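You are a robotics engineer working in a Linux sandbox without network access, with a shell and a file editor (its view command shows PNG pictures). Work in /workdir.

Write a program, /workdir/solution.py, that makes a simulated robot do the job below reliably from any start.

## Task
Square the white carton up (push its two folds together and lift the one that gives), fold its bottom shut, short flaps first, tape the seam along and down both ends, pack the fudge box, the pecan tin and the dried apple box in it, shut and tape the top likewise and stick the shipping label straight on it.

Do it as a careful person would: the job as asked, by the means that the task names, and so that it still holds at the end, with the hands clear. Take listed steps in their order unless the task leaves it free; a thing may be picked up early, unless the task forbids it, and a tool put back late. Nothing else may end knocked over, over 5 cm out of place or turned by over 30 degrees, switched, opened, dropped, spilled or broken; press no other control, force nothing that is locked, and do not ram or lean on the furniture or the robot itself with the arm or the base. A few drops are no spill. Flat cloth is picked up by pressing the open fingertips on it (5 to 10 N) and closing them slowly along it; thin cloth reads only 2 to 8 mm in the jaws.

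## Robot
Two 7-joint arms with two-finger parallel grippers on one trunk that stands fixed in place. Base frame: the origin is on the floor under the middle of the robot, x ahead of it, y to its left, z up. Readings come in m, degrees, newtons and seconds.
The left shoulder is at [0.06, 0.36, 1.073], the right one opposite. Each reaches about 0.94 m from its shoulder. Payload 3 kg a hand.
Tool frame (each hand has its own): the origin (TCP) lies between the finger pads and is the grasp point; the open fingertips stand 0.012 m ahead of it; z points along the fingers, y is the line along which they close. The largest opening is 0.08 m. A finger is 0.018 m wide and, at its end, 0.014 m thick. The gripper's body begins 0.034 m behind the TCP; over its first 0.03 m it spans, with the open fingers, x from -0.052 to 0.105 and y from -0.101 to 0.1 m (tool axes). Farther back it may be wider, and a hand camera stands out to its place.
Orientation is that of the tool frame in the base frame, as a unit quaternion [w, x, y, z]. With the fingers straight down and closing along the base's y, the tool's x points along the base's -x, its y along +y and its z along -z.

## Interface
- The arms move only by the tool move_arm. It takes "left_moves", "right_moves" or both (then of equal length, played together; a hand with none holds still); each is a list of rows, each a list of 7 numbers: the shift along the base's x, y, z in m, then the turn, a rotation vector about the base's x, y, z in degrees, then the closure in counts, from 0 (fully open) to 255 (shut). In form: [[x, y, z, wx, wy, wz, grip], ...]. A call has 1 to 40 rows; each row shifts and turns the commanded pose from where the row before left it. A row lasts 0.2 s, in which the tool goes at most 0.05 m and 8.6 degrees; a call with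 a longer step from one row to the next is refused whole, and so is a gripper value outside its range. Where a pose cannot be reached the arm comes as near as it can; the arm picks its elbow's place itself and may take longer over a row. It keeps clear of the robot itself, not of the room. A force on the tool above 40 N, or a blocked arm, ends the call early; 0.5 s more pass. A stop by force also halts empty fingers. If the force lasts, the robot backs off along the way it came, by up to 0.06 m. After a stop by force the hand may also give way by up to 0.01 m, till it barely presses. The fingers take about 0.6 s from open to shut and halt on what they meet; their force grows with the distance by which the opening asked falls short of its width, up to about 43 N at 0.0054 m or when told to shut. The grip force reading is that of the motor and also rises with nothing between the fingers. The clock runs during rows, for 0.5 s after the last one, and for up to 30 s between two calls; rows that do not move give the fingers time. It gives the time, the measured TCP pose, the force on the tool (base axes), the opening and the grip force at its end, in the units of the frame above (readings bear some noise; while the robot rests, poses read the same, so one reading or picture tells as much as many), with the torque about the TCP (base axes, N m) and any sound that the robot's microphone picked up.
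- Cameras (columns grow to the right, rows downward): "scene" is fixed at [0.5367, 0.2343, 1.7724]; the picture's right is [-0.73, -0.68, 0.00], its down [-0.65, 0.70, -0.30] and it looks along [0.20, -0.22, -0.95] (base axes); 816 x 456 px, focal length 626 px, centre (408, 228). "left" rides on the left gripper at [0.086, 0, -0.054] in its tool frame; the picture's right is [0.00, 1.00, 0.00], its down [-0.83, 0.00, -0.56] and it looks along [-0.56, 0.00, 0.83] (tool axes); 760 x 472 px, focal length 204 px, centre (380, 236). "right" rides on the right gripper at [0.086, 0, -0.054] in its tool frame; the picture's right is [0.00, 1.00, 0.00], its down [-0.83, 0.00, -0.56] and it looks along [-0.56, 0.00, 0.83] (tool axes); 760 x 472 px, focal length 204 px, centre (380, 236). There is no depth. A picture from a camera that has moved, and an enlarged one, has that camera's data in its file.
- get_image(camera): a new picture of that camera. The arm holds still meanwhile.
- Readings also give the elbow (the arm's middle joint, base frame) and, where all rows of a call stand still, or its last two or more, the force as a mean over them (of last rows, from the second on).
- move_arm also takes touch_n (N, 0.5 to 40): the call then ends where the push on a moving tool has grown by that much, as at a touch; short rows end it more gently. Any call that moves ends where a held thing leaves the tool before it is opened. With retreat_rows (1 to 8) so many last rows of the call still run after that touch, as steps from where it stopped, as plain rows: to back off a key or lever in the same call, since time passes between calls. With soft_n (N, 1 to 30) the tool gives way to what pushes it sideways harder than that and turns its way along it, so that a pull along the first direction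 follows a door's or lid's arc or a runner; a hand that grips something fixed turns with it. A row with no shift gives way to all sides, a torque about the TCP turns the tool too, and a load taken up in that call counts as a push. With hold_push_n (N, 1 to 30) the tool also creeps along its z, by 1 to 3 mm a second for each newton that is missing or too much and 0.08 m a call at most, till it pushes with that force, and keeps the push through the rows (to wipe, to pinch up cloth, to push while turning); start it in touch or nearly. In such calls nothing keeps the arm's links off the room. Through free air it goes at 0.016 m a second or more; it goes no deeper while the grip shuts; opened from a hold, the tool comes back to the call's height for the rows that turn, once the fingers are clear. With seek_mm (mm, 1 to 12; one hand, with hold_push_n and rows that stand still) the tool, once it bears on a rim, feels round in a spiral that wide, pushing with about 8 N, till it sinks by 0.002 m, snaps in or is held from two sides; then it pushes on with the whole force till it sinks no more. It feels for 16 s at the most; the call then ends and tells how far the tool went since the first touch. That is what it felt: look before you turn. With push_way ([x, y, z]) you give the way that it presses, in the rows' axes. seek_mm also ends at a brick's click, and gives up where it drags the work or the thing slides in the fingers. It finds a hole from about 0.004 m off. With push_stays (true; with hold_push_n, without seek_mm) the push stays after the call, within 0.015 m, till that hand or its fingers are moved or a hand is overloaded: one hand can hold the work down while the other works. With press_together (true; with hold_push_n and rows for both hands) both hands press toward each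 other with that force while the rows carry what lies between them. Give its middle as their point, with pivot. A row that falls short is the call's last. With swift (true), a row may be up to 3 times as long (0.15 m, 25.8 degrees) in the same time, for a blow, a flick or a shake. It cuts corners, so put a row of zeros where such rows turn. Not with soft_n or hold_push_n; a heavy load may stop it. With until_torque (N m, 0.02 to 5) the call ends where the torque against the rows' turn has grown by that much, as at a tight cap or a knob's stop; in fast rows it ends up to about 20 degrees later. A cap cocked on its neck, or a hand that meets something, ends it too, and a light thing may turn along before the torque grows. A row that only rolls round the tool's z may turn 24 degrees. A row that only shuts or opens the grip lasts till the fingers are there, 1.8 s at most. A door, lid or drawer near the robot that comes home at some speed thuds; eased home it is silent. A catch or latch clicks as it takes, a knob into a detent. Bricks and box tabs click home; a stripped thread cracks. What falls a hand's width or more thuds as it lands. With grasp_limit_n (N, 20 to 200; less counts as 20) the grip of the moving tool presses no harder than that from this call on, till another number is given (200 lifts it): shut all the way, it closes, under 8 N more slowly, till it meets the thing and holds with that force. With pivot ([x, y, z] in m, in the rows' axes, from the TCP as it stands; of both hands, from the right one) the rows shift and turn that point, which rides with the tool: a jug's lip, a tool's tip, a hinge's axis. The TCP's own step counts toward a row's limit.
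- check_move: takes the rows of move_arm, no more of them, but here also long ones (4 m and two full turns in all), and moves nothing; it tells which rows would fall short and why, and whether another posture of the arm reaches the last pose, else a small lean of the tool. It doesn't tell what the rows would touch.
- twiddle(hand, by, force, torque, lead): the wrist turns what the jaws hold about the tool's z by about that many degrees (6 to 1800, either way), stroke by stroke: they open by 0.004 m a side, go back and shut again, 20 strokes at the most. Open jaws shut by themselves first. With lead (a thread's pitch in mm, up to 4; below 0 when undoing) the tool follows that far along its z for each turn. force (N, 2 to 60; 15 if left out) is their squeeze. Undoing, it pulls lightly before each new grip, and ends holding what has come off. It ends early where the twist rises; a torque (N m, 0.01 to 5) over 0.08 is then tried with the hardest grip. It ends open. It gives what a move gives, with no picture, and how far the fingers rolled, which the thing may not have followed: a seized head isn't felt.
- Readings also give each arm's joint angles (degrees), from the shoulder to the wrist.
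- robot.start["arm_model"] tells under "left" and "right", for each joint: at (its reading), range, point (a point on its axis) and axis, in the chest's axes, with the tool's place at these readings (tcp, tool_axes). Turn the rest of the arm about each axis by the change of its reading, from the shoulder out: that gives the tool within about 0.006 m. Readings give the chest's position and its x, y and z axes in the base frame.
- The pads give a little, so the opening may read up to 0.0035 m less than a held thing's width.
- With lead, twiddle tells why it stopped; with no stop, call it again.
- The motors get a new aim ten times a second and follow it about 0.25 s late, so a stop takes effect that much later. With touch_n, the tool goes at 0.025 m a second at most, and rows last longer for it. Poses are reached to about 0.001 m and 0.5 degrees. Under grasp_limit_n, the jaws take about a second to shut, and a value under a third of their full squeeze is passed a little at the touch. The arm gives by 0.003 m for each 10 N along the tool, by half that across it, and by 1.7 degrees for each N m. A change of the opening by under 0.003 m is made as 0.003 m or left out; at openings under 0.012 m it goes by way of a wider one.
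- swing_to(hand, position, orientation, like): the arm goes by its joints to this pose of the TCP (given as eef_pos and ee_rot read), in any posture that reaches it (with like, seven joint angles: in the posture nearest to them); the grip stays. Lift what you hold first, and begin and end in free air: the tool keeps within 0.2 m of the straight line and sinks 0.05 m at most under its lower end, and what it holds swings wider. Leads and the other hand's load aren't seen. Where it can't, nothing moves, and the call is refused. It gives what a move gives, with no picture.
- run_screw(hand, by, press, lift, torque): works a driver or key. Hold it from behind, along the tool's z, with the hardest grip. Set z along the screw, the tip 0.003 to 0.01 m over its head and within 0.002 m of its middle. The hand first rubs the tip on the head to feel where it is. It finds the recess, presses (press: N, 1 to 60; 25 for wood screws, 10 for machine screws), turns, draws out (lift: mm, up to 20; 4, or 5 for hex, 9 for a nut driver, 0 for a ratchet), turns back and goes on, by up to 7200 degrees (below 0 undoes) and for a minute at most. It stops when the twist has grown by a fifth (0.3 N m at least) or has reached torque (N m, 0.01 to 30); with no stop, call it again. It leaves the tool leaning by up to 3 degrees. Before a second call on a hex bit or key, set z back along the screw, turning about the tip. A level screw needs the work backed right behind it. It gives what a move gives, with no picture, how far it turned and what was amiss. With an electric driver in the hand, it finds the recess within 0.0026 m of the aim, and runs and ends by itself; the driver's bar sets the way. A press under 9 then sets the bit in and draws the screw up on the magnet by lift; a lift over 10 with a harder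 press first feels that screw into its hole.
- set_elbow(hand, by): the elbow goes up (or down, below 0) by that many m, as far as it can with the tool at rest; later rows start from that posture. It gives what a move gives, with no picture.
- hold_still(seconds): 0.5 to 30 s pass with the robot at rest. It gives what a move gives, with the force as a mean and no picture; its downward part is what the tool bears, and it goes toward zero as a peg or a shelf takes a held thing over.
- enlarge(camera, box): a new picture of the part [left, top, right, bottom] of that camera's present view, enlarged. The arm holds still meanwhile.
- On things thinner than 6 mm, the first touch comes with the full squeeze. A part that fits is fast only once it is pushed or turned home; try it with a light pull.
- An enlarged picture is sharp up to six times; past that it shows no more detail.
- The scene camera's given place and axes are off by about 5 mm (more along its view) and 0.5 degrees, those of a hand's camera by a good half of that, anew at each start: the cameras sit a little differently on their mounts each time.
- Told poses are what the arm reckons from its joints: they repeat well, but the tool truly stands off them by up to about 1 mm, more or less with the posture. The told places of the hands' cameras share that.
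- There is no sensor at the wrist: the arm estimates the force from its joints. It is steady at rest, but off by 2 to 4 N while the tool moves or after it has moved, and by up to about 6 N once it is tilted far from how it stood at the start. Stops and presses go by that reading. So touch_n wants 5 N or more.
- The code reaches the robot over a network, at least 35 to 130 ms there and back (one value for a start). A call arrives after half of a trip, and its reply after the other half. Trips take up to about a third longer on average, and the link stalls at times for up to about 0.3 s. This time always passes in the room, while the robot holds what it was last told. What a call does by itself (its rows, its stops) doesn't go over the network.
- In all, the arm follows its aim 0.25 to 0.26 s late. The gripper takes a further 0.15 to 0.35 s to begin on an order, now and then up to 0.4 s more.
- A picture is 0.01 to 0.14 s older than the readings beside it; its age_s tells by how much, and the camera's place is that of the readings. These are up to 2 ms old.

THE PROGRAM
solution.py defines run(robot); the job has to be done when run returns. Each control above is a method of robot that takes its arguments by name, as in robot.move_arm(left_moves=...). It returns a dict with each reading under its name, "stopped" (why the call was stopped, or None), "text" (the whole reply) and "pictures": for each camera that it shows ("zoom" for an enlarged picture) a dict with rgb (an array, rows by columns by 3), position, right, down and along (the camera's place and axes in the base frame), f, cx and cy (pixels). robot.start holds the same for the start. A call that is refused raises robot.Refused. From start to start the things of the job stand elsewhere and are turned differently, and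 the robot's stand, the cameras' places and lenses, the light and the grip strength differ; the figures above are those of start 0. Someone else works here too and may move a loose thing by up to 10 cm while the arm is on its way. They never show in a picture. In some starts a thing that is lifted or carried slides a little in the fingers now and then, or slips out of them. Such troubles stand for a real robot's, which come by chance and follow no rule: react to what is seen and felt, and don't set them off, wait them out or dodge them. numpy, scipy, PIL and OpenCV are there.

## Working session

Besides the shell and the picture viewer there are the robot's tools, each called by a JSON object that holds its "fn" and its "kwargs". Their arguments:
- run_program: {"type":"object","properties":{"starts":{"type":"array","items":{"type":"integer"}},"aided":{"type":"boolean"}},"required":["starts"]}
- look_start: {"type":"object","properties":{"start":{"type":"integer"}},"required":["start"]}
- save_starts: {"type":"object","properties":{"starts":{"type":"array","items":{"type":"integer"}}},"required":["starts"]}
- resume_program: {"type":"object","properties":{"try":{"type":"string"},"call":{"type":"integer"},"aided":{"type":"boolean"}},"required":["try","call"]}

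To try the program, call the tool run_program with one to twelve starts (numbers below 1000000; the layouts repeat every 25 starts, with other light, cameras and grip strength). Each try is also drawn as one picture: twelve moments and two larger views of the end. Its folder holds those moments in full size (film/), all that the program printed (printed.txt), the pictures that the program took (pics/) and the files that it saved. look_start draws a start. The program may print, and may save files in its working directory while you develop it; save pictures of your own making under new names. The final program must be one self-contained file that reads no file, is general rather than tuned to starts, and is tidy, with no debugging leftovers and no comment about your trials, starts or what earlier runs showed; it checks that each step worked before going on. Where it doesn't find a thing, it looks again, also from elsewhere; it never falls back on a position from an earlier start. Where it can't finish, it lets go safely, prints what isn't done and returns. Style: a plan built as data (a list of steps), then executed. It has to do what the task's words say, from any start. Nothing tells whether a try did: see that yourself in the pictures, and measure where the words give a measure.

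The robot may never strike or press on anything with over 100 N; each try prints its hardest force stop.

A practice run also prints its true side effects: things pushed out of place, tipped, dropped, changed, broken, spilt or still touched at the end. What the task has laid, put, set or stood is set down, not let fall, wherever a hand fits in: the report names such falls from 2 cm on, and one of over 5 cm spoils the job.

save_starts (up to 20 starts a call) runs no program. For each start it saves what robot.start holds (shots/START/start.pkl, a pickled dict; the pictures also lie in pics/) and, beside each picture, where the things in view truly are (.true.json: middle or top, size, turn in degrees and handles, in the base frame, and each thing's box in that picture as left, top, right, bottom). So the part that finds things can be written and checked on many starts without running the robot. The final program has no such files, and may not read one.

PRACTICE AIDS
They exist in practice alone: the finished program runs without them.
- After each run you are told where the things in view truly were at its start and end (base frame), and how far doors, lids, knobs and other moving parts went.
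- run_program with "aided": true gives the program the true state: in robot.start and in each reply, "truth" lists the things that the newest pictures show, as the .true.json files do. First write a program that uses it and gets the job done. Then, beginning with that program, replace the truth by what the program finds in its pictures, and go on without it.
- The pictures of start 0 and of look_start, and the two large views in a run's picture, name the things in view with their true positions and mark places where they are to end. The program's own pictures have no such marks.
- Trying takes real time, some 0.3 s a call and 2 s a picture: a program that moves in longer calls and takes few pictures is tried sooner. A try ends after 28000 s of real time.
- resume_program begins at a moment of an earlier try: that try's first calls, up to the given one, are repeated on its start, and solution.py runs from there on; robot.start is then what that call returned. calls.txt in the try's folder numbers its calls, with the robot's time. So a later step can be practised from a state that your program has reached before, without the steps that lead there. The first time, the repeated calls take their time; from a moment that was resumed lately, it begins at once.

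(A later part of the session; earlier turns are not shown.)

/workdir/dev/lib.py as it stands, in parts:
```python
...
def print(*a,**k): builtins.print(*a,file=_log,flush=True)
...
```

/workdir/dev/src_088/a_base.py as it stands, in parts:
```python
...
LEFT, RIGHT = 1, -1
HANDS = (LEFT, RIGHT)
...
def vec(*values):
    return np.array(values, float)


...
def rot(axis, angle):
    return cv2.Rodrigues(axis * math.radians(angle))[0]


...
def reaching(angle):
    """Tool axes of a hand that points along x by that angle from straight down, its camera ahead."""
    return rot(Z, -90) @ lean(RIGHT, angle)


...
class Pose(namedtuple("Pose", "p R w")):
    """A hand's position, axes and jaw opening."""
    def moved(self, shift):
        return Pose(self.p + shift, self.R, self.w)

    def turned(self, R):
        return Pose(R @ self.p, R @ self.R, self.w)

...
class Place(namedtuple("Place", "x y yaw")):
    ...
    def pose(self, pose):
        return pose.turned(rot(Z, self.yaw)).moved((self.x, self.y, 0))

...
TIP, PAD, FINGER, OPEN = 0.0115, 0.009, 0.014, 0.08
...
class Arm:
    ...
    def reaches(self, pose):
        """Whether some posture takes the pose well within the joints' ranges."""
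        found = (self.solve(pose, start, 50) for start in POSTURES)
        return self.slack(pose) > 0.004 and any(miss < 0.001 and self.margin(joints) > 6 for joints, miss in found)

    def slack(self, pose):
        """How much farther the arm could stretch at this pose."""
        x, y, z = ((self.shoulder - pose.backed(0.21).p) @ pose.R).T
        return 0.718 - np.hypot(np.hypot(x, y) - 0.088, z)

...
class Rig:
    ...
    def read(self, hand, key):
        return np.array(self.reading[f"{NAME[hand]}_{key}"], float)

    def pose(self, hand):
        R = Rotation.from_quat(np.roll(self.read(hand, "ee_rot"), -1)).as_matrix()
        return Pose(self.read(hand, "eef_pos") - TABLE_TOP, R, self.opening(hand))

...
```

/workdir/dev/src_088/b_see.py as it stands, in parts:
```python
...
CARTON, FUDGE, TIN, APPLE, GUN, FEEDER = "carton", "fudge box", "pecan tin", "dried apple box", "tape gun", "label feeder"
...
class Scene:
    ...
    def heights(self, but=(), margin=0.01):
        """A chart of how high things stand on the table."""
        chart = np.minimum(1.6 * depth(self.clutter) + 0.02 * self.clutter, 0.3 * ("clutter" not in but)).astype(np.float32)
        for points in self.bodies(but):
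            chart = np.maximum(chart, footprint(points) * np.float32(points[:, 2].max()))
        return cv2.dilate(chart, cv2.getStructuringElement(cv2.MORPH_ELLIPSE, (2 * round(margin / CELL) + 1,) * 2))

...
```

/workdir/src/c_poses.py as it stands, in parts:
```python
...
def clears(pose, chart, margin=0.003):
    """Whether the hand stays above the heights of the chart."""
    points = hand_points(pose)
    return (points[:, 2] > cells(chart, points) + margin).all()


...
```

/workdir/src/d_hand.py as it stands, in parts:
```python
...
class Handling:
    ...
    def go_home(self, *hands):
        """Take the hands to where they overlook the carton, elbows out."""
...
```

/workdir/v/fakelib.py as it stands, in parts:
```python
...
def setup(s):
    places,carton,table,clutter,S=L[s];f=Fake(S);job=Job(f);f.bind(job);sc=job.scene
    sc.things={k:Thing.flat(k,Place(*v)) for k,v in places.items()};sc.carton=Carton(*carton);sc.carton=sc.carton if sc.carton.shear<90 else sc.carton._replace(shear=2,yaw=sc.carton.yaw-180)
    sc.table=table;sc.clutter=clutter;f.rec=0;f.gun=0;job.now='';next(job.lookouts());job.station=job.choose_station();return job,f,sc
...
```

```bash
cd /workdir && sed -n 1,330p src/a_base.py
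```

```text
"""Square up a flat carton, shut and tape its bottom, pack it, shut and tape its top and label it.

Lengths are in metres and angles in degrees. Heights count from the table top. Each thing has its
own frame (a Place); in the carton's, x runs across it away from the robot and y along it to the left.
"""
import math
from collections import Counter, namedtuple
from contextlib import suppress
from functools import partial
from itertools import islice, product

import cv2
import numpy as np
from scipy.spatial.transform import Rotation

X, Y, Z = np.eye(3)
LEFT, RIGHT = 1, -1
HANDS = (LEFT, RIGHT)
NAME = {LEFT: "left", RIGHT: "right"}
TABLE_TOP = 0.74 * Z


class Trouble(Exception):
    """A step did not go as it should."""


# ---------------------------------------------------------------- geometry

def cos(angle):
    return math.cos(math.radians(angle))


def sin(angle):
    return math.sin(math.radians(angle))


def wrap(angle, period=360):
    return (angle + period / 2) % period - period / 2


def bearing(v):
    return math.degrees(math.atan2(v[1], v[0]))


def vec(*values):
    return np.array(values, float)


def unit(v):
    return v / np.linalg.norm(v)


def rot(axis, angle):
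    return cv2.Rodrigues(axis * math.radians(angle))[0]


def rotvec(R):
    return Rotation.from_matrix(R).as_rotvec(degrees=True)


def sweep(start, end, step):
    """Evenly spaced values from start to end, at most step apart."""
    return np.linspace(start, end, math.ceil(abs(end - start) / step) + 1)


def lean(side, angle):
    """Tool axes of a hand that leans out to that side from upright, its camera on the inside."""
    along = -Z * cos(angle) - side * Y * sin(angle)
    camera = Z * sin(angle) - side * Y * cos(angle)
    return np.column_stack([camera, np.cross(along, camera), along])


def reaching(angle):
    """Tool axes of a hand that points along x by that angle from straight down, its camera ahead."""
    return rot(Z, -90) @ lean(RIGHT, angle)


def block(xs, ys, zs):
    return np.array([(x, y, z) for x in xs for y in ys for z in zs], float)


def lattice(sides, spacing):
    return block(*(sweep(*ends, spacing) for ends in sides))


def drum(x, y, radius, zs):
    return np.array([(x + radius * cos(a), y + radius * sin(a), z) for a in range(0, 360, 20) for z in zs])


class Pose(namedtuple("Pose", "p R w")):
    """A hand's position, axes and jaw opening."""

    def moved(self, shift):
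        return Pose(self.p + shift, self.R, self.w)

    def turned(self, R):
        return Pose(R @ self.p, R @ self.R, self.w)

    def backed(self, distance):
        return self.moved(-distance * self.R[:, 2])

    def jaws(self, opening):
        return Pose(self.p, self.R, opening)


class Place(namedtuple("Place", "x y yaw")):
    """A frame that lies on the table."""

    def point(self, p):
        return np.asarray(p) @ rot(Z, self.yaw).T + (self.x, self.y, 0)

    def local(self, p):
        return (np.asarray(p) - (self.x, self.y, 0)) @ rot(Z, self.yaw)

    @property
    def inverse(self):
        return Place(*self.local((0, 0, 0))[:2], -self.yaw)

    def pose(self, pose):
        return pose.turned(rot(Z, self.yaw)).moved((self.x, self.y, 0))

    def shifted(self, x, y, turn=0):
        return Place(*self.point((x, y, 0))[:2], self.yaw + turn)

    def toward(self, other, part):
        return Place(*(a + (b - a) * part for a, b in zip(self, other)))

    def distance(self, other):
        return math.hypot(self[0] - other[0], self[1] - other[1])


BASE = Place(0, 0, 0)


# ---------------------------------------------------------------- the robot

TIP, PAD, FINGER, OPEN = 0.0115, 0.009, 0.014, 0.08
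HAND_BODY = [
    ((-0.022, 0.022), (-0.103, 0.103), (-0.11, -0.037)),
    ((-0.052, -0.028), (-0.016, 0.016), (-0.083, -0.048)),
    ((0.072, 0.112), (-0.016, 0.016), (-0.088, -0.052)),
    ((-0.042, 0.042), (-0.042, 0.042), (-0.29, -0.11)),
]
HAND_POINTS = np.vstack([lattice(sides, 0.02) for sides in HAND_BODY])
ELBOW_OUT = vec(-40, 40, 45, 105, 70, 60, 35)
EASY, CLEAR = 3, 0.22
AMONG_THINGS, GENTLE_STEP = 0.07, 0.012
POSTURES = [ELBOW_OUT, vec(0, 45, 0, 85, 0, 50, -40), vec(0, 45, 0, 85, 0, 50, -160)]


def finger_blocks(opening):
    half = opening / 2
    return [((-PAD, PAD), (side * (half + inner), side * (half + outer)), zs) for side in (1, -1)
            for inner, outer, zs in ((0, FINGER, (-0.008, TIP)), (0.005, 0.025, (-0.04, -0.02)))]


def hand_points(pose):
    return np.vstack([HAND_POINTS] + [block(*sides) for sides in finger_blocks(pose.w)]) @ pose.R.T + pose.p


def tip_at(point, R, edge, opening):
    """The pose that puts the line x = edge of the fingertips at the point."""
    return Pose(point - R @ vec(edge, 0, TIP), R, opening)


def jacobian(tool, points, axes):
    return np.vstack([np.cross(axes, tool - points).T, 0.3 * axes.T])


class Arm:
    """An arm's kinematics."""

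    def __init__(self, model, chest, chest_axes):
        turn = np.array(chest_axes, float).T
        self.zero = np.array(model["at"], float)
        self.low, self.high = np.array(model["range"], float).T + ((2,), (-2,))
        self.points = np.array(model["point"]) @ turn.T + chest
        self.axes = np.array([unit(turn @ axis) for axis in model["axis"]])
        self.tcp = turn @ model["tcp"] + chest
        self.tool = Rotation.from_matrix(turn @ np.array(model["tool_axes"]).T).as_matrix()
        self.shoulder = self.points[0]

    def forward(self, joints):
        """The tool's position and axes, and each joint's point and axis."""
        R, shift = np.eye(3), np.zeros(3)
        points, axes = np.empty((2, 7, 3))
        for i, angle in enumerate(joints - self.zero):
            points[i], axes[i] = R @ self.points[i] + shift, R @ self.axes[i]
            R = R @ rot(self.axes[i], angle)
            shift = points[i] - R @ self.points[i]
        return R @ self.tcp + shift, R @ self.tool, points, axes

    def solve(self, pose, joints, rounds=25, keep_elbow=False):
        """Joint angles near the given ones that reach the pose, and by how much they miss it."""
        joints = np.array(joints, float)
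        for _ in range(rounds):
            p, R, points, axes = self.forward(joints)
            error = np.r_[pose.p - p, 0.3 * cv2.Rodrigues(pose.R @ R.T)[0].ravel()]
            miss = np.linalg.norm(error)
            if miss < 3e-4:
                break
            error *= min(1, 0.08 / miss)
            rates = jacobian(p, points, axes)
            rates[:, 2] *= not keep_elbow
            for _ in range(2):
                change = rates.T @ np.linalg.solve(rates @ rates.T + 4e-4 * np.eye(6), error)
                stuck = np.where(change < 0, joints <= self.low, joints >= self.high)
                if not stuck.any():
                    break
                rates[:, stuck] = 0
            joints = np.clip(joints + np.degrees(change), self.low, self.high)
        return joints, miss

    def margin(self, joints):
        return np.minimum(joints - self.low, self.high - joints).min()

    def follow(self, poses, joints):
        """The joint angles after tracking the poses, and the strain of that: over EASY the arm may fall short."""
        strain = 0
        for pose in poses:
            reached, miss = self.solve(pose, joints)
            leap, margin = np.abs(reached - joints).max(), self.margin(reached)
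            strain = max(strain, 2000 * max(0, miss - 0.0005) + 0.1 * max(0, leap - 25) + 0.15 * max(0, 15 - margin))
            joints = reached
        return joints, strain

    def swivel(self, pose, joints, way):
        """The postures for the pose that follow one another as the elbow swings one way."""
        postures, heading = [], way * np.eye(7)[2]
        for _ in range(12):
            p, _, points, axes = self.forward(joints)
            idle = np.linalg.svd(jacobian(p, points, axes))[2][-1]
            heading = idle * np.sign(idle @ heading)
            joints, miss = self.solve(pose, np.clip(joints + 15 * heading, self.low, self.high))
            if miss > 0.001 or abs(joints[0]) > 115:
                break
            postures.append(joints)
        return postures

    def reaches(self, pose):
        """Whether some posture takes the pose well within the joints' ranges."""
        found = (self.solve(pose, start, 50) for start in POSTURES)
        return self.slack(pose) > 0.004 and any(miss < 0.001 and self.margin(joints) > 6 for joints, miss in found)

    def slack(self, pose):
        """How much farther the arm could stretch at this pose."""
        x, y, z = ((self.shoulder - pose.backed(0.21).p) @ pose.R).T
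        return 0.718 - np.hypot(np.hypot(x, y) - 0.088, z)

    def drawn_in(self, pose):
        """The pose, moved level toward the shoulder if it would stretch the arm out."""
        return pose.moved(unit((self.shoulder - pose.backed(0.21).p) * (1, 1, 0)) * max(0, 0.012 - self.slack(pose)))


def between(start, end, long_way=False):
    """Poses that tip the tool over by the shortest way and roll it the short or the long way round."""
    axis = np.cross(start.R[:, 2], end.R[:, 2])
    tilt = math.degrees(math.atan2(np.linalg.norm(axis), start.R[:, 2] @ end.R[:, 2]))
    axis = unit(axis) if tilt > 1e-3 else X
    roll = rotvec((rot(axis, tilt) @ start.R).T @ end.R)[2]
    roll -= 360 * np.sign(roll) * long_way
    count = int(max(np.linalg.norm(end.p - start.p) / 0.045, math.hypot(tilt, roll) / 8.3)) + 1
    return [Pose(start.p + (end.p - start.p) * part, rot(axis, tilt * part) @ start.R @ rot(Z, roll * part), end.w)
            for part in np.arange(1, count + 1) / count]


def line(poses):
    return [pose for start, end in zip(poses, poses[1:]) for pose in between(start, end)]


def over(start, goal, height=0.28):
    """The corners of a way to the goal that keeps at least so high."""
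    return [pose.moved(Z * (height - pose.p[2])) for pose in (start, goal) if pose.p[2] < height - 0.01] + [goal]


class Rig:
    """The robot's controls, in terms of poses."""

    def __init__(self, robot):
        self.robot, self.reading = robot, robot.start
        chest = np.array(robot.start["chest position"]) - TABLE_TOP
        self.arms = {h: Arm(robot.start["arm_model"][NAME[h]], chest, robot.start["chest axes"]) for h in HANDS}
        self.aim = {h: self.pose(h) for h in HANDS}

    def read(self, hand, key):
        return np.array(self.reading[f"{NAME[hand]}_{key}"], float)

    def pose(self, hand):
        R = Rotation.from_quat(np.roll(self.read(hand, "ee_rot"), -1)).as_matrix()
        return Pose(self.read(hand, "eef_pos") - TABLE_TOP, R, self.opening(hand))

    def opening(self, hand):
        return float(self.read(hand, "gripper_width"))

    def joints(self, hand):
        return self.read(hand, "joint angles")

    def force(self, hand):
        return self.read(hand, "mean force" if f"{NAME[hand]}_mean force" in self.reading else "force")

    def give(self, hand):
        """How far the hand is held off its aim."""
        return self.pose(hand).p - self.aim[hand].p

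    def resync(self, hands):
        for hand in hands:
            self.aim[hand] = self.pose(hand).jaws(self.aim[hand].w)

    def note(self, reading):
        self.reading = reading
        if reading["stopped"]:
            self.resync(HANDS)
            raise Trouble(f"a move was stopped ({reading['stopped']})")

    def move(self, place, paths, step=0.04, turn=8, **options):
        """Take each hand in straight lines through its poses, which are given in the place's frame."""
        rows = {hand: [] for hand in paths}
        for i in range(max(map(len, paths.values()))):
            legs, needs = {}, [1]
            for hand, path in paths.items():
                start, end = self.aim[hand], place.pose(path[min(i, len(path) - 1)])
                legs[hand], self.aim[hand] = np.r_[end.p - start.p, rotvec(end.R @ start.R.T)], end
                sinking = -legs[hand][2] * (hand_points(end)[:, 2].min() < AMONG_THINGS)
                needs += np.linalg.norm(legs[hand][:3]) / step, np.linalg.norm(legs[hand][3:]) / turn, sinking / GENTLE_STEP
            count = math.ceil(max(needs) - 1e-6)
            for hand, leg in legs.items():
                closure = float(np.clip(255 * (1 - self.aim[hand].w / OPEN), 0, 255))
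                rows[hand] += [(leg / count).tolist() + [closure]] * count
        for first in range(0, max(map(len, rows.values())), 40):
            moves = {f"{NAME[hand]}_moves": rows[hand][first:first + 40] for hand in paths}
```

```bash
cd /workdir && sed -n 1,140p src/b_see.py; cat v/fakelib.py | head -60; ls runs | grep -E "start(2|27|52|77|102|127|152|177|202|302|327|352|1002|1102|1202|1227)$"
```

```text
# ---------------------------------------------------------------- the things

WHITE, RED, PURPLE, BLUE, GREEN, YELLOW, ORANGE, SLATE, DARK, HIDDEN = range(10)
TAPE = (YELLOW, ORANGE)
TABLE_HUE = (0.6, -0.12)
# A colour's hue is (log red/green, log blue/green).
HUES = [(WHITE, (0.02, -0.05)), (RED, TABLE_HUE), (PURPLE, (0.47, 0.6)), (BLUE, (-0.3, 0.4)), (GREEN, (-0.5, -0.5)),
        (YELLOW, (0.3, -1.1)), (YELLOW, (0.15, -0.75)), (ORANGE, (0.5, -0.75)), (SLATE, (-0.11, 0.15))]


def votes(pro, neutral=()):
    """For each colour, how it speaks for a thing being at a pixel."""
    table = -np.ones(HIDDEN + 1, np.float32)
    table[[HIDDEN, *neutral]] = 0
    table[list(pro)] = 1
    return table


CARTON, FUDGE, TIN, APPLE, GUN, FEEDER = "carton", "fudge box", "pecan tin", "dried apple box", "tape gun", "label feeder"
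GOODS = {FUDGE: (0.1, 0.052, 0.036), TIN: (0.056, 0.056, 0.062), APPLE: (0.085, 0.05, 0.04)}
LOOSE = (*GOODS, GUN)
BODY = {name: [block((-0.5, 0.5), (-0.5, 0.5), (0, 1)) * size] for name, size in GOODS.items()}
# The gun's frame has its origin under the roll's hub and x along the handle; the feeder's is that of its label.
HANDLE = block((-0.183, -0.056), (-0.0366, -0.0146), (0.012, 0.046))
ROLLER = vec(0.112, -0.0596, 0.029)
ROLL = drum(0.006, 0, 0.053, (0, 0.058))
GUN_BODY = [HANDLE, ROLL, drum(*ROLLER[:2], 0.012, (0, 0.058))]
TAPE_SPAN = np.vstack([block([x], [y], (0.005, 0.053)) for x, y in ((0.046, 0.035), (0.121, -0.052))])
SIDE_PLATE = np.array([(-0.067, -0.042, 0), (-0.067, 0.017, 0), (0.038, 0.017, 0), (0.114, -0.055, 0), (0.105, -0.064, 0)])
LABEL = block((-0.057, 0.057), (-0.038, 0.038), [0.075])
FEEDER_BODY = [block((-0.033, 0.085), (-0.06, 0.06), (0, 0.075)), LABEL]
# A stance is a way in which a thing can rest: how it is tipped over, and the turn after which it looks the same.
FLAT = np.eye(3)
BOX_STANCES = [(FLAT, 180), (rot(X, 90), 180), (rot(X, 90) @ rot(Z, 90), 180)]
# The gun may also lie on its other side, its belly, its back or its nose: so far rolled round its handle, and pitched.
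GUN_RESTS = [(0, 0), (180, -4), (90, -7), (-90, -20), (-90, 49)]
# layers: (convex solids, colour votes) to match in pictures; body: blocks to keep clear of; mirrors: faces that may show any colour.
Kind = namedtuple("Kind", "layers body stances mirrors", defaults=[()])
KINDS = {
    GUN: Kind([([HANDLE, drum(0.006, 0, 0.036, [0.058])], votes([BLUE], [WHITE, SLATE, DARK, *TAPE])),
               ([*GUN_BODY, TAPE_SPAN], votes([BLUE, *TAPE], [WHITE, SLATE, DARK]))],
              GUN_BODY, [(rot(Y, pitch) @ rot(X, roll), 360) for roll, pitch in GUN_RESTS], [SIDE_PLATE]),
    FUDGE: Kind([(BODY[FUDGE], votes([PURPLE], [WHITE, SLATE, DARK]))], BODY[FUDGE], BOX_STANCES),
    TIN: Kind([([drum(0, 0, 0.028, (0, 0.062))], votes([GREEN, YELLOW], [WHITE, DARK, ORANGE]))],
              BODY[TIN], [(FLAT, 1), (rot(X, 90), 180)]),
    APPLE: Kind([(BODY[APPLE], votes([YELLOW], [WHITE, DARK, ORANGE]))], BODY[APPLE], BOX_STANCES),
    FEEDER: Kind([(FEEDER_BODY, votes([SLATE, DARK], [WHITE, BLUE])), ([LABEL], 2 * votes([WHITE]))], FEEDER_BODY, [(FLAT, 360)]),
}


class Placed:
    """What has a place on the table as its first three fields."""

    @property
    def place(self):
        return Place(*self[:3])

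    def at(self, place, **changes):
        return self._replace(**place._asdict(), **changes)


class Thing(Placed, namedtuple("Thing", "x y yaw lift roll pitch stance name")):
    """A loose thing: its place, how far it is raised and tilted by what it rests on, and the number of its stance."""

    @classmethod
    def flat(cls, name, place):
        return cls(*place, 0, 0, 0, 0, name)

    @property
    def period(self):
        return KINDS[self.name].stances[self.stance][1]

    @property
    def size(self):
        kind = KINDS[self.name]
        return np.ptp(np.vstack(kind.body) @ kind.stances[self.stance][0].T, axis=0)

    @property
    def askew(self):
        return bool(self.roll or self.pitch)

    @property
    def upended(self):
        """Whether it stands on an end and so is too tall for the carton."""
        return self.name in GOODS and self.size[2] > 0.09

    def resting(self, place):
        return self.at(place, lift=0, roll=0, pitch=0)

    def turned_to(self, yaw):
        """The same thing, told by another of the turns in which it looks alike."""
        roll, pitch, _ = rot(Z, self.yaw - yaw) @ (self.roll, self.pitch, 0)
        return self._replace(yaw=yaw, roll=roll, pitch=pitch)

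    def pose(self, pose):
        """A pose that is given for the thing at rest at the origin, where the thing is now."""
        middle = Z * self.size[2] / 2
        return self.place.pose(pose.moved(-middle).turned(rot(X, self.roll) @ rot(Y, self.pitch)).moved(middle + self.lift * Z))

    def tipped(self, pose):
        """A pose that is given for the thing lying flat at the origin, as it is when the thing rests there in its stance."""
        kind = KINDS[self.name]
        R, body = kind.stances[self.stance][0], np.vstack(kind.body)
        middle = Z * body[:, 2].max() / 2
        return pose.moved(-middle).turned(R).moved(-Z * ((body - middle) @ R[2]).min())

    def solids(self, parts=None):
        frame = self.pose(self.tipped(Pose(0 * Z, FLAT, 0)))
        return [part @ frame.R.T + frame.p for part in parts or KINDS[self.name].body]

    def mirrors(self):
        faces = KINDS[self.name].mirrors
        return faces and self.solids(faces)

    def roof(self):
        """Points all over the thing's top."""
        spans = [np.transpose([part.min(axis=0), part.max(axis=0)]) for part in self.at(BASE).solids()]
        return self.place.point(np.vstack([lattice((xs, ys, (top, top)), 0.012) for xs, ys, (_, top) in spans]))


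LENGTH, WIDTH, FLAP, BOARD = 0.22, 0.15, 0.075, 0.0035
END, SIDE = LENGTH / 2 + BOARD, WIDTH / 2 + BOARD
ON_FLAPS, ON_BOTTOM, FLOOR = 0.176, 0.1035, 0.005
# The outline of a finger as its hand's camera sees it, in tool axes from the pad's face.
FINGER_OUTLINE = np.array([(-PAD, 0, -0.0056), (-PAD, 0.009, -0.0056), (PAD, 0.009, -0.0056), (PAD, 0.009, 0.0089), (PAD, 0, 0.0089),
                           (PAD, FINGER, 0.0089), (PAD, FINGER, -0.0056), (PAD, 0.0265, -0.0236)])
PANEL = block((-1, 1), (0, 1), (0, 1))
EDGES = np.array([((u, v, 0.7), X) for v in (0, 1) for u in sweep(-0.875, 0.875, 0.125)]
                 + [((u, v, 0.7), Y) for u in (-1, 1) for v in sweep(0.125, 0.875, 0.125)])
# An edge that two panels share counts once.
OWN_EDGES = np.array([[(index % 4 < 2 or abs(u) < 1) and (index < 4 or v > 0) for u, v, _ in EDGES[:, 0]] for index in range(8)])
# Changes to try in fitting: shifts, a turn, turns that leave one end wall where it is, the shear, and each flap.
CARTON_STEPS = np.insert(np.diag((0.005, 0.005, 1.5, 3, 5, 5, 5, 5)), [3], [(side * 0.006, 0, 3, -3, 0, 0, 0, 0) for side in HANDS], 0)
DOUBT = vec(0, 0, 1.5, 1.5, 0.45, 0.45, 0.45, 0.45)
CARD_VOTES = votes([WHITE, ORANGE], [DARK, SLATE, PURPLE, GREEN, YELLOW, BLUE])


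class Carton(Placed, namedtuple("Carton", "x y yaw shear near far left right rim lying")):
import inspect,glob,pickle,os,time,traceback
exec(compile(''.join(open(f).read() for f in sorted(glob.glob('src/*.py'))),'sol','exec'))
from PIL import Image
np.set_printoptions(precision=3,suppress=True,linewidth=170)
L=pickle.load(open('dev/layouts.pkl','rb'));VERB=os.environ.get('V');L[11][0][GUN]=(.9,.56,-20);L[11][3][(GRID[...,1]>.46)&(GRID[...,0]<1.05)]=0
class Fake:
    class Refused(Exception): pass
    def __init__(s,S): s.start=S;s.t=0;s.calls=0;s.pics=0;s.notes={};s.pts=[]
    def bind(s,job):
        s.job=job;s.q={h:job.rig.joints(h) for h in HANDS};s.aim=dict(job.rig.aim)
    def note(s,k,v,extra=''):
        if k not in s.notes: s.notes[k]=[0,extra,'<'.join(f'{x.function}:{x.lineno-x.frame.f_code.co_firstlineno}' for x in inspect.stack(0) if hasattr(Job,x.function) and x.function!='travel')]
        s.notes[k][0]=max(s.notes[k][0],round(float(v),3))
    def reply(s):
        r={'stopped':None}
        for h in HANDS:
            a=s.aim[h];n=NAME[h];r.update({n+'_eef_pos':a.p+TABLE_TOP,n+'_ee_rot':np.roll(Rotation.from_matrix(a.R).as_quat(),1),n+'_gripper_width':max(a.w,(.022 if s.job.held.name==GUN else .05) if s.job.held and s.job.held.hand==h else 0),n+'_joint angles':s.q[h],n+'_mean force':[0,0,0]})
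        return r
    def check(s,chart):
        P={}
        for h in HANDS:
            a=s.aim[h];J=s.job.rig.arms[h].forward(s.q[h])[2];ball=np.vstack([np.eye(3),-np.eye(3)])
            P[h]=np.vstack([hand_points(a),J[5]+ball*.055,(J[5]*.7+J[3]*.3)+ball*.06]);p=P[h]
            pen=(cells(chart,p)-p[:,2])*cells(s.job.scene.table,p)
            if pen.max()>.002 and not(pen[:len(HAND_POINTS)].max()<=.002 and pen[-12:].max()<=.002): s.note('hit'+NAME[h][0],pen.max(),p[pen.argmax()])
            if s.rec: s.pts.append(s.job.station.local(p[p[:,2]<.1]))
        d=np.linalg.norm(P[1][::5,None]-P[-1][::5],axis=2).min()
        if d<.012: s.note('hands',.012-d)
    def move_arm(s,left_moves=None,right_moves=None,**kw):
        s.calls+=1;chart=s.job.scene.heights(but=['carton']+[GUN]*s.gun+list(s.job.held or ())[:1],margin=0)
        for i in range(len(left_moves or right_moves)):
            for h,rows in((LEFT,left_moves),(RIGHT,right_moves)):
                if not rows: continue
                r=np.array(rows[i]);assert np.linalg.norm(r[:3])<=.05 and np.linalg.norm(r[3:6])<=8.6
                a=s.aim[h];a=s.aim[h]=Pose(a.p+r[:3],Rotation.from_rotvec(r[3:6],degrees=True).as_matrix()@a.R,.08*(1-r[6]/255))
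                q,miss=s.job.rig.arms[h].solve(a,s.q[h],40)
                if abs(q-s.q[h]).max()>35: s.note('jump'+NAME[h][0],abs(q-s.q[h]).max(),I(q))
                s.q[h]=q
                if miss>.002: s.note('miss'+NAME[h][0],miss,I(q)+f' {s.job.rig.arms[h].slack(a):.3f}')
            s.t+=.2
            if i%2==0: s.check(chart)
        s.check(chart);s.t+=.5;return s.reply()
    def swing_to(s,hand,position,orientation,like):
        h=LEFT if hand=='left' else RIGHT;s.aim[h]=a=Pose(np.array(position)-TABLE_TOP,Rotation.from_quat(np.roll(orientation,-1)).as_matrix(),s.aim[h].w)
        q,miss=s.job.rig.arms[h].solve(a,like,100);s.t+=6;s.note('sw'+hand[0],abs(q-s.q[h]).max().round(),I(q))
        if VERB: print('    swing',hand,s.q[h].round(),q.round())
        s.q[h]=q
        if miss>.002: s.note('swing',miss,q.round())
        return s.reply()
def look(self,*c): self.rig.robot.pics+=len(c);return [type("V",(),{"shows":lambda *a:np.zeros(1)})()]
Scene.look=look;Scene.confirms=Scene.seek=lambda *a,**k:True
Scene.fit_carton=lambda self,v,g,*a,**k:(g[0],Match(1,0,0))
Job.check_held=lambda s:None;Job.pinch=lambda s,*h:s.rig.grip(h,0)
Job.taped=lambda s,side:s.tp[side]
Job.labelled=lambda s:s.tp.get(0,s.now=="press_label") or s.tp.update({0:True})
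_rt=Job.roll_tape
def rt(s): _rt(s);s.tp[LEFT]=True
Job.roll_tape=rt
_ob=Job.observe
def ob(s,*g,**k):
042_start2
067_start102
071_start1002
072_start1102
073_start152
078_start177
083_start302
089_start352
090_start1202
090_start1227
090_start352
091_start352
092_start352
```

```bash
cd /workdir && sed -n 60,120p v/fakelib.py; grep -n "def heights" -A22 src/b_see.py; grep -n "^GRID\|^def cells\|^def footprint\|^def depth" -A6 src/b_see.py; cat dev/hook.py
```

```text
def ob(s,*g,**k):
    if s.now=='spin': s.tp[RIGHT]=True
    if s.now in('stand_up','clear_table') and g: g=g[-1:]
    if s.now=='lay_down': g=s.outcomes
    return _ob(s,*g,**k)
Job.observe=ob
def feel(self,place,poses,d,f): self.rig.move(place,{LEFT:poses[:6]});return 5
Job.feel=feel
if os.path.exists('dev/fake_more.py'): exec(open('dev/fake_more.py').read())

def setup(s):
    places,carton,table,clutter,S=L[s];f=Fake(S);job=Job(f);f.bind(job);sc=job.scene
    sc.things={k:Thing.flat(k,Place(*v)) for k,v in places.items()};sc.carton=Carton(*carton);sc.carton=sc.carton if sc.carton.shear<90 else sc.carton._replace(shear=2,yaw=sc.carton.yaw-180)
    sc.table=table;sc.clutter=clutter;f.rec=0;f.gun=0;job.now='';next(job.lookouts());job.station=job.choose_station();return job,f,sc
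def I(v): return '['+' '.join(f'{x:.0f}' for x in v)+']'
def upto(job,a,b):
    f=job.rig.robot
    for i,st in list(enumerate(PLAN))[a:b]:
        f.notes={};n=job.now=st.action.__name__;job.tp={1:False,-1:False};f.gun=n=='tape_half';st.action(job,*st.arguments)
import zlib,base64
def rich(x):
    if isinstance(x,tuple) and x and isinstance(x[0],str) and x[0][0]=='@': return globals()[x[0][1:]](*x[1])
    if isinstance(x,dict): return {k:rich(v) for k,v in x.items()}
    return x
def resume(run,ck):
    r,s=run.split('_');n,S,st=pickle.load(open(f'runs/{int(r):03d}_start{s}/ck_{ck}.pkl','rb'));f=Fake(S);job=Job(f)
    J,Sc,R=map(rich,pickle.loads(zlib.decompress(base64.b64decode(st))));vars(job).update(J);vars(job.scene).update(Sc);vars(job.rig).update(R)
    f.bind(job);f.rec=0;f.gun=0;job.now='';job.tp={1:False,-1:False};return job,f,job.scene
def chartpic(job,extra=()):
    sc=job.scene;h=sc.heights(margin=0);im=np.dstack([sc.table*90+(h>0)*100,np.clip(h*1400,0,255),np.clip(h*1400,0,255)+(ceiling(job.station.point(WORK_ROOM))<.06)*(h==0)*120]).astype(np.uint8)
    for p in extra: im[footprint(p)]=(0,255,0)
    return cv2.resize(np.ascontiguousarray(im[::-1,::-1]),None,fx=2,fy=2,interpolation=0)
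416:    def heights(self, but=(), margin=0.01):
417-        """A chart of how high things stand on the table."""
418-        chart = np.minimum(1.6 * depth(self.clutter) + 0.02 * self.clutter, 0.3 * ("clutter" not in but)).astype(np.float32)
419-        for points in self.bodies(but):
420-            chart = np.maximum(chart, footprint(points) * np.float32(points[:, 2].max()))
421-        return cv2.dilate(chart, cv2.getStructuringElement(cv2.MORPH_ELLIPSE, (2 * round(margin / CELL) + 1,) * 2))
422-
423:    def heights_of(self, name):
424-        return self.heights(but=[other for other in (*KINDS, CARTON, "clutter") if other != name])
425-
426-    def chart_table(self, views):
427-        red = np.any([view.sample(view.colours, GRID, HIDDEN) == RED for view in views], axis=0)
428-        top = patches(red, 0.025, 0.01) | self.table
429-        if not top.any():
430-            raise Trouble("the table is not in sight")
431-        self.table = footprint(GRID[top])
432-
433-    def chart_clutter(self, views):
434-        """Chart whatever stands on the table besides the things of the job."""
435-        bare, taken = np.zeros((2, *GRID.shape[:2]), bool)
436-        known = [np.vstack(thing.solids()) for thing in (self.carton, *self.things.values())]
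437-        for view in views:
438-            colours = view.sample(np.where(view.cover(known, 8), np.uint8(HIDDEN), view.colours), GRID, HIDDEN)
439-            bare |= colours == RED
440-            taken |= (colours != RED) & (colours != HIDDEN)
441-        self.clutter = patches(taken & ~bare & (depth(self.table) > 0.025), 0.015, 0.0003)
442-
443-    def peaks(self, views, ballots, height, size, near):
444-        """The likeliest spots on the table for a thing of that size."""
445-        charts = [view.sample(np.maximum(ballot, 0), GRID + height * Z) for view, ballot in zip(views, ballots)]
362:GRID = np.dstack(np.meshgrid(np.arange(0.2, 1.35, CELL), np.arange(-0.95, 1.15, CELL), 0.0, indexing="ij"))
363-
364-
365:def cells(chart, points):
366-    """The values of a chart of the table under the points."""
367-    index = np.clip(np.rint((points[..., :2] - GRID[0, 0, :2]) / CELL), 0, np.array(chart.shape) - 1).astype(int)
368-    return chart[index[..., 0], index[..., 1]]
369-
370-
371:def footprint(points):
372-    corners = np.rint((points[:, 1::-1] - GRID[0, 0, 1::-1]) / CELL * 16).astype(np.int32)
373-    return cv2.fillConvexPoly(np.zeros(GRID.shape[:2], np.uint8), cv2.convexHull(corners), 1, shift=4) > 0
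374-
375-
376:def depth(region):
377-    """How far each cell lies inside the region."""
378-    return cv2.distanceTransform(region.astype(np.uint8), cv2.DIST_L2, 5) * CELL
379-
380-
381-def patches(region, width, area):
382-    """The parts of a region that are at least so wide and so large, with their holes filled."""


# ================================================================ development hook
import os,builtins,pickle,base64,zlib,time,traceback,inspect
np.set_printoptions(precision=3,suppress=True,linewidth=170)
_log=open('log.txt','w');_trace=open('trace.txt','w')
def print(*a,**k): builtins.print(*a,file=_log,flush=True);builtins.print('##',*a,file=_trace,flush=True)
def I(v): return '['+' '.join(f'{x:.0f}' for x in v)+']'
ROWS=[]
class Spy:
    def __init__(s,robot): s.r=robot;s.start=robot.start;s.Refused=robot.Refused;s.T={};s.n=CFG.get('call',0);s.clock=0;s.last=robot.start
    def __getattr__(s,name):
        def call(**k):
            try: r=getattr(s.r,name)(**k)
            except s.Refused as e: print('   refused',s.n,name,k.get('hand'),I(k.get('like',[])),str(e)[:160]);raise
            s.n+=1
            if name in('move_arm','swing_to','hold_still','set_elbow'):
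                ROWS.append((name,k,{q:v for q,v in s.last.items() if q[:4] in('left','righ')},{q:v for q,v in r.items() if q[:4] in('left','righ','cloc')}));s.T={};s.last=r;s.clock=r['clock']
                who=[f'{f.function}:{f.lineno}' for f in inspect.stack(0) if hasattr(Job,f.function)][:2]
                t=f"{s.n} {r['clock']:.0f}s {name[:2]} {'<'.join(who)}"
                for h in('left','right'):
                    if h+'_moves' in k or k.get('hand')==h or np.linalg.norm(r[h+'_force'])>7:
                        t+=f" |{h[0]} p{I((np.array(r[h+'_eef_pos'])-TABLE_TOP)*1000)} w{r[h+'_gripper_width']*1000:.1f} F{I(r[h+'_force'])} q{I(r[h+'_joint angles'])}"
                extra=r['text'].split('clock')[0].strip()
                builtins.print(t,extra[:200],file=_trace,flush=True)
                if r['stopped'] or max(np.linalg.norm(r[h+'_force'])*(h+'_moves' in k) for h in('left','right'))>CFG.get('fmax',28): print('   !',t,r['stopped'] or '')
                if 'sound' in r['text']: print('   sound',s.n,who,[l for l in r['text'].split('\n') if 'sound' in l])
            for t in r.get('truth') or []:
                if name in('get_image','enlarge'): s.T[t['name']]=t
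            return r
        return call
def plain(x):
    if isinstance(x,(Place,Carton,Pose,Thing)): return ('@'+type(x).__name__,tuple(x))
    if isinstance(x,dict): return {k:plain(v) for k,v in x.items() if k not in('pictures','truth')}
    return x
def rich(x):
    if isinstance(x,tuple) and x and isinstance(x[0],str) and x[0][0]=='@': return globals()[x[0][1:]](*x[1])
    if isinstance(x,dict): return {k:rich(v) for k,v in x.items()}
    return x
def scene_state(sc): return plain({k:v for k,v in vars(sc).items() if k!='rig'})
_init=View.__init__
def _view(s,picture,*a): _init(s,picture,*a);s.raw=(picture,*a)
View.__init__=_view
def save(sc,what,views,*args):
    spy=sc.rig.robot;raw=[({**v.raw[0],'position':v.eye+TABLE_TOP,'rgb':cv2.imencode('.png',v.raw[0]['rgb'])[1]},*v.raw[1:]) for v in views]
    cams=[getattr(v,'camera',None) for v in views]
    open(f'see_{spy.n:03d}_{what}.pk','wb').write(zlib.compress(pickle.dumps((STEP[0],scene_state(sc),raw,cams,[plain(a) for a in args],spy.T)),1))
_look=Scene.look
def look(sc,*cams):
    V=_look(sc,*cams)
    for v,c in zip(V,cams): v.camera=c
    return V
Scene.look=look
_seek=Scene.seek
def seek(sc,name,views,*a,**k):
    save(sc,name.split()[0],views,name);was=sc.things.get(name);ok=_seek(sc,name,views,*a,**k);T=sc.rig.robot.T;P=true_places(T).get(name)
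    if P is None: print(f'    see {name}',ok and np.array(sc.things[name][:7]));return ok
    bad=not ok;more=''
    if ok:
        p=sc.things[name];e=np.r_[P.local(p.place.point((0,0,0)))[:2]*1000,wrap(p.yaw-P.yaw,p.period)];bad=abs(e).max()>CFG.get('tol',9)
        if k or any(p[3:7]): more=f'{np.array(p[3:7])}'
    if was and was.place.distance(P)>.015: more+=f' MOVED {I(1000*(np.array(P[:2])-was[:2]))} {wrap(P.yaw-was.yaw,was.period):.0f}'
    if k or bad: t=T['blue tape gun' if name==GUN else name];more+=f" LOST? c{np.array(t['centre'])} size{np.array(t['size'])}"
    print(f'    see {sc.rig.robot.n} {name}',I(e) if ok else 'MISSED','BAD'*int(bad),more)
    if CFG.get('truth')==1 or(CFG.get('truth') and bad and not k): sc.things[name]=Thing.flat(name,P);ok=True
    return ok
Scene.seek=seek
def compare(sc,c,extra=''):
    spy=sc.rig.robot;t=true_carton(spy.T,c)
    if t is None: print('    carton',spy.n,np.array(c[:3]),I(c[3:8]),extra);return c
    e=np.r_[t.place.local(c.place.point((0,0,0)))[:2]*1000,np.array(c[2:8])-t[2:8]];bad=abs(e[:2]).max()>CFG.get('tol',9)-3 or abs(e[2])>CFG.get("tol",9)/3 or abs(e[3])>8 or abs(e[4:]).max()>25 or t.lying!=c.lying
    print('    carton',spy.n,np.array(t[:3]),I(t[3:8]),'lying'*t.lying,'err',I(e),extra,'BAD'*int(bad))
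    return t if CFG.get('truth')==1 or(CFG.get('truth') and bad) else c
_fit=Scene.fit_carton;_flat=Scene.seek_flat_carton;QUIET=[0];STEP=[0]
def fit(sc,views,guesses,*a,**k):
    if not QUIET[0]: save(sc,'carton',views,*guesses)
    c,m=_fit(sc,views,guesses,*a,**k)
    return (c,m) if QUIET[0] else (compare(sc,c,np.round(m,2)),m)
def flat(sc,views):
    save(sc,'flat',views);QUIET[0]=1;ok=_flat(sc,views);QUIET[0]=0
    if not ok:
        print('    flat carton MISSED')
        if not CFG.get('truth'): return ok
        sc.carton=Carton(0,0,0,2,0,0,0,0,ON_FLAPS,True)
    sc.carton=compare(sc,sc.carton);return True
Scene.fit_carton=fit;Scene.seek_flat_carton=flat
def zoom(job,half=.3):
    spy=job.rig.robot
    if not hasattr(job.rig,'sc'): job.rig.sc={k:v for k,v in spy.get_image(camera='scene')['pictures']['scene'].items() if k!='rgb'}
    pic=job.rig.sc;d=job.scene.carton.place.point((0,0,.1))+TABLE_TOP-pic['position'];z=d@pic['along']
    u,v=pic['cx']+pic['f']*(d@pic['right'])/z,pic['cy']+pic['f']*(d@pic['down'])/z;W,H=2*pic['cx'],2*pic['cy']
    w=min(pic['f']*half/z,W/2);h=w*H/W;u=np.clip(u,w,W-w);v=np.clip(v,h,H-h);spy.enlarge(camera='scene',box=[int(u-w),int(v-h),int(u+w),int(v+h)])
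def traced(index,step):
    def action(job,*a):
        spy=job.rig.robot;STEP[0]=index
        if index<CFG.get('first',0) and CFG.get('state'): return
        if CFG.get('state'):
            J,S,R=map(rich,pickle.loads(zlib.decompress(base64.b64decode(CFG.pop('state')))))
            vars(job).update(J);vars(job.scene).update(S);vars(job.rig).update(R)
            if step.action in(Job.tape_half,Job.spin,Job.lay_label): job.views=dict(zip(HANDS,job.scene.look(*HANDS)))
        if index>CFG.get('last',99)+1: return
        st=(plain({k:v for k,v in vars(job).items() if k not in('rig','scene','views','outcomes')}),scene_state(job.scene),plain({k:v for k,v in vars(job.rig).items() if k not in('robot','arms')}))
        pickle.dump((spy.n,plain(START[0]),base64.b64encode(zlib.compress(pickle.dumps(st)))),open(f'ck_{index}'+f'_{spy.n}'*os.path.exists(f'ck_{index}.pkl')+'.pkl','wb'))
        if index>CFG.get('last',99): return
        if spy.clock>CFG.get('cap',1350): raise SystemError('cap')
        print(f'{index} {step.what} @{spy.n} {spy.clock:.0f}s')
        try: return step.action(job,*a)
        except Exception as e: print('   TROUBLE',spy.n,repr(e) if isinstance(e,Trouble) else traceback.format_exc()[-700:]);raise
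        finally:
            if job.scene.carton and CFG.get('zoom',1): zoom(job)
    return step._replace(action=action)
PLAN[:]=[traced(i,s) for i,s in enumerate(PLAN)]
_run=run;START=[0]
def run(robot):
    spy=Spy(robot)
    if CFG.get('start'): spy.start=pickle.loads(base64.b64decode(CFG['start']))
    START[0]=spy.start
    try: _run(spy)
    except Exception: print(traceback.format_exc()[-900:]);builtins.print('EXC')
    pickle.dump((plain(spy.start),ROWS),open('rows.pkl','wb'))
    import resource;print(f'end @{spy.n} {spy.clock:.0f}s {resource.getrusage(0).ru_maxrss//1024}MB')
```

{"fn": "look_start", "kwargs": {"start": 2}}

```text
clock: 0.0
left_eef_pos: [0.4697, 0.3262, 1.0661]
left_ee_rot: [0.0, -0.001, 1.0, 0.0]
left_force: [0.0, 0.0, 0.0]
left_wrist_torque: [0.0, 0.0, 0.0]
left_gripper_width: 0.0799
left_grasp_force: 0.1
left_joint angles: [-1.2, -23.5, 5.5, 143.8, 2.5, 59.7, 2.7]
left_elbow: [0.0089, 0.351, 1.396]
right_eef_pos: [0.4796, -0.0727, 1.0413]
right_ee_rot: [0.001, -0.002, 1.0, 0.0]
right_force: [0.0, 0.0, 0.0]
right_wrist_torque: [0.0, 0.0, 0.0]
right_gripper_width: 0.0799
right_grasp_force: 0.1
right_joint angles: [29.4, -4.8, 5.0, 128.8, 0.5, 55.9, 33.9]
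right_elbow: [0.1049, -0.3269, 1.395]
chest position: [-0.0001, -0.0, 1.0731]
chest axes: [[1.0, 0.0, 0.0], [0.0, 1.0, 0.0], [0.0, 0.0, 1.0]]
pictures: runs/093_start2/pics/000_scene.png, runs/093_start2/pics/000_right.png, runs/093_start2/pics/000_left.png
```

View /workdir/runs/093_start2/pics/000_scene.png

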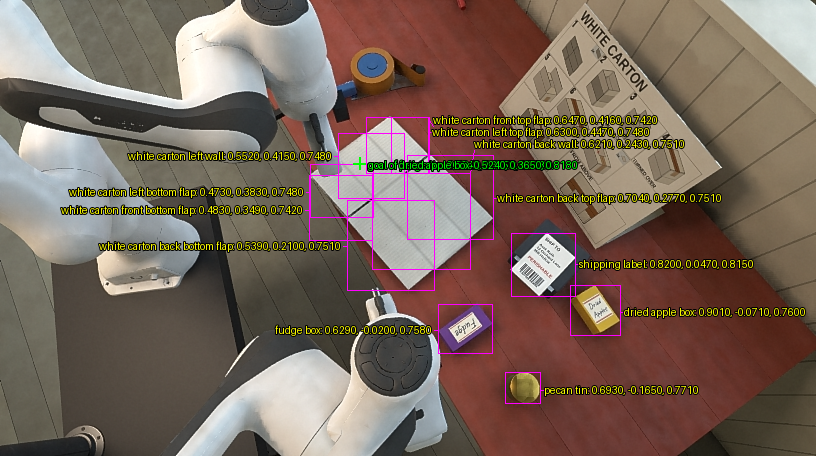

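```bash
cd /workdir && cat > v/hook.py <<'EOF'
exec(open('v/fakelib.py').read())
job,f,sc=setup(2);job.go_home(*HANDS);rig=job.rig
def hooks(thing):
    length,width,height=thing.size
    for turn,side,skew,spin,tilt in product((0,180),(1,-1),(20,30,40,50,60),(15,25,35),(40,50,60)):
        # far finger is at -side*y, behind the corner (-length/2,-side*width/2)
        A=rot(Z,-side*skew);R=A@reaching(tilt)@rot(Z,-side*spin)
        s=-np.sign(R[2,1])
        tip=vec(-length/2,-side*width/2,height-0.018)+A@vec(0.018,-side*0.005,0)
        p=Pose(tip-R@vec(0,s*OPEN/2,TIP),R,OPEN)
        yield (turn,side,skew,spin,tilt,(R[:,1]*s)@(A@Y)*side),[thing.pose(q.turned(rot(Z,turn))) for q in (p.moved(.03*Z),p,p.moved(A@Y*side*.06))]
t=sc.things[APPLE];print(t)
chart,whole=sc.heights(but=[APPLE],margin=.005),sc.heights(margin=0)
for k,st in hooks(t):
    for h in HANDS:
        sl=[rig.arms[h].slack(p) for p in st]
        if min(sl)>-.01: print(k,h,np.round(sl,3),[int(clears(p,chart)) for p in st],[int(rig.arms[h].reaches(p)) for p in st],int(clears(st[1],whole,0)))
EOF
python3 v/hook.py
```

```text
Thing(x=0.901, y=-0.071, yaw=101.0, lift=0, roll=0, pitch=0, stance=0, name='dried apple box')
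```

```bash
cd /workdir && sed -i 's/min(sl)>-.01/min(sl)>-.04/' v/hook.py && python3 v/hook.py; cat > v/hook2.py <<'EOF'
exec(open('v/fakelib.py').read())
job,f,sc=setup(2);job.go_home(*HANDS);rig=job.rig
t=sc.things[APPLE];chart=sc.heights(but=[APPLE],margin=.005)
for skew,roll,tilt in product((-28,-40,-47,-60,-80),(0,12,-12),(50,60)):
    p=t.pose(Pose(vec(-.0175,0,.035),rot(Z,skew)@rot(X,roll)@reaching(tilt),OPEN))
    print(skew,roll,tilt,round(rig.arms[RIGHT].slack(p),3),clears(p,chart),clears(p,chart*0),rig.arms[RIGHT].reaches(p))
EOF
python3 v/hook2.py
```

```text
Thing(x=0.901, y=-0.071, yaw=101.0, lift=0, roll=0, pitch=0, stance=0, name='dried apple box')
-28 0 50 -0.027 True True False
-28 0 60 -0.025 True True False
-28 12 50 -0.047 True True False
-28 12 60 -0.041 True True False
-28 -12 50 -0.01 True True False
-28 -12 60 -0.012 True True False
-40 0 50 -0.008 True True False
-40 0 60 -0.005 True True False
-40 12 50 -0.023 True True False
-40 12 60 -0.015 True True False
-40 -12 50 0.003 True True False
-40 -12 60 0.003 True True False
-47 0 50 -0.0 True True False
-47 0 60 0.003 True True False
-47 12 50 -0.012 True True False
-47 12 60 -0.004 True True False
-47 -12 50 0.007 True True True
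-47 -12 60 0.008 True True True
-60 0 50 0.008 False True True
-60 0 60 0.01 False True True
-60 12 50 0.003 True True False
-60 12 60 0.008 True True True
-60 -12 50 0.01 False True True
-60 -12 60 0.009 False True True
-80 0 50 0.01 False True True
-80 0 60 0.004 False True False
-80 12 50 0.01 False True True
-80 12 60 0.006 False True False
-80 -12 50 0.01 False True True
-80 -12 60 0.004 False True False
```

```bash
cd /workdir && sed -i 's/rot(Z,-side\*spin)/rot(Z,side*spin)/; s/min(sl)>-.04/min(sl)>-.02/; s/(20,30,40,50,60)/(30,40,50,60,70,80,90)/' v/hook.py && python3 v/hook.py | sed 's/np.float64//'
```

```text
Thing(x=0.901, y=-0.071, yaw=101.0, lift=0, roll=0, pitch=0, stance=0, name='dried apple box')
(0, 1, 40, 15, 50, (-0.9659258262890682)) -1 [-0.01  -0.017  0.025] [1, 1, 0] [0, 0, 1] 0
(0, 1, 40, 15, 60, (-0.9659258262890682)) -1 [-0.004 -0.012  0.03 ] [1, 1, 0] [0, 0, 1] 0
(0, 1, 40, 25, 60, (-0.9063077870366498)) -1 [-0.007 -0.014  0.028] [1, 1, 0] [0, 0, 1] 0
(0, 1, 40, 35, 60, (-0.8191520442889917)) -1 [-0.01  -0.017  0.025] [1, 0, 0] [0, 0, 1] 0
(0, 1, 50, 15, 50, (-0.9659258262890683)) -1 [-0.005 -0.013  0.019] [1, 1, 0] [0, 0, 1] 0
(0, 1, 50, 15, 60, (-0.9659258262890683)) -1 [ 0.001 -0.007  0.024] [1, 1, 0] [0, 0, 1] 0
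(0, 1, 50, 25, 50, (-0.9063077870366499)) -1 [-0.009 -0.016  0.016] [1, 1, 0] [0, 0, 0] 0
(0, 1, 50, 25, 60, (-0.9063077870366499)) -1 [-0.002 -0.01   0.022] [1, 1, 0] [0, 0, 1] 0
(0, 1, 50, 35, 50, (-0.8191520442889918)) -1 [-0.013 -0.02   0.012] [1, 1, 0] [0, 0, 0] 0
(0, 1, 50, 35, 60, (-0.8191520442889918)) -1 [-0.005 -0.012  0.019] [1, 0, 0] [0, 0, 0] 0
(0, 1, 60, 15, 50, (-0.9659258262890683)) -1 [-0.006 -0.013  0.008] [1, 0, 0] [0, 0, 0] 0
(0, 1, 60, 15, 60, (-0.9659258262890683)) -1 [-0.001 -0.009  0.011] [1, 0, 0] [0, 0, 1] 0
(0, 1, 60, 25, 50, (-0.9063077870366499)) -1 [-0.009 -0.017  0.005] [1, 1, 0] [0, 0, 1] 0
(0, 1, 60, 25, 60, (-0.9063077870366499)) -1 [-0.003 -0.011  0.009] [1, 1, 0] [0, 0, 0] 0
(0, 1, 60, 35, 60, (-0.8191520442889918)) -1 [-0.006 -0.014  0.007] [1, 0, 0] [0, 0, 0] 0
(0, 1, 70, 15, 50, (-0.9659258262890682)) -1 [-0.009 -0.018 -0.007] [1, 0, 0] [0, 0, 0] 0
(0, 1, 70, 15, 60, (-0.9659258262890682)) -1 [-0.008 -0.017 -0.008] [1, 0, 0] [0, 0, 0] 0
(0, 1, 70, 25, 60, (-0.9063077870366499)) -1 [-0.009 -0.019 -0.009] [1, 1, 0] [0, 0, 0] 0
(180, -1, 60, 15, 60, (-0.9659258262890683)) -1 [-0.012 -0.02   0.017] [0, 0, 0] [0, 0, 1] 0
(180, -1, 70, 15, 60, (-0.9659258262890682)) -1 [-0.01  -0.018  0.008] [0, 0, 0] [0, 0, 1] 0
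```

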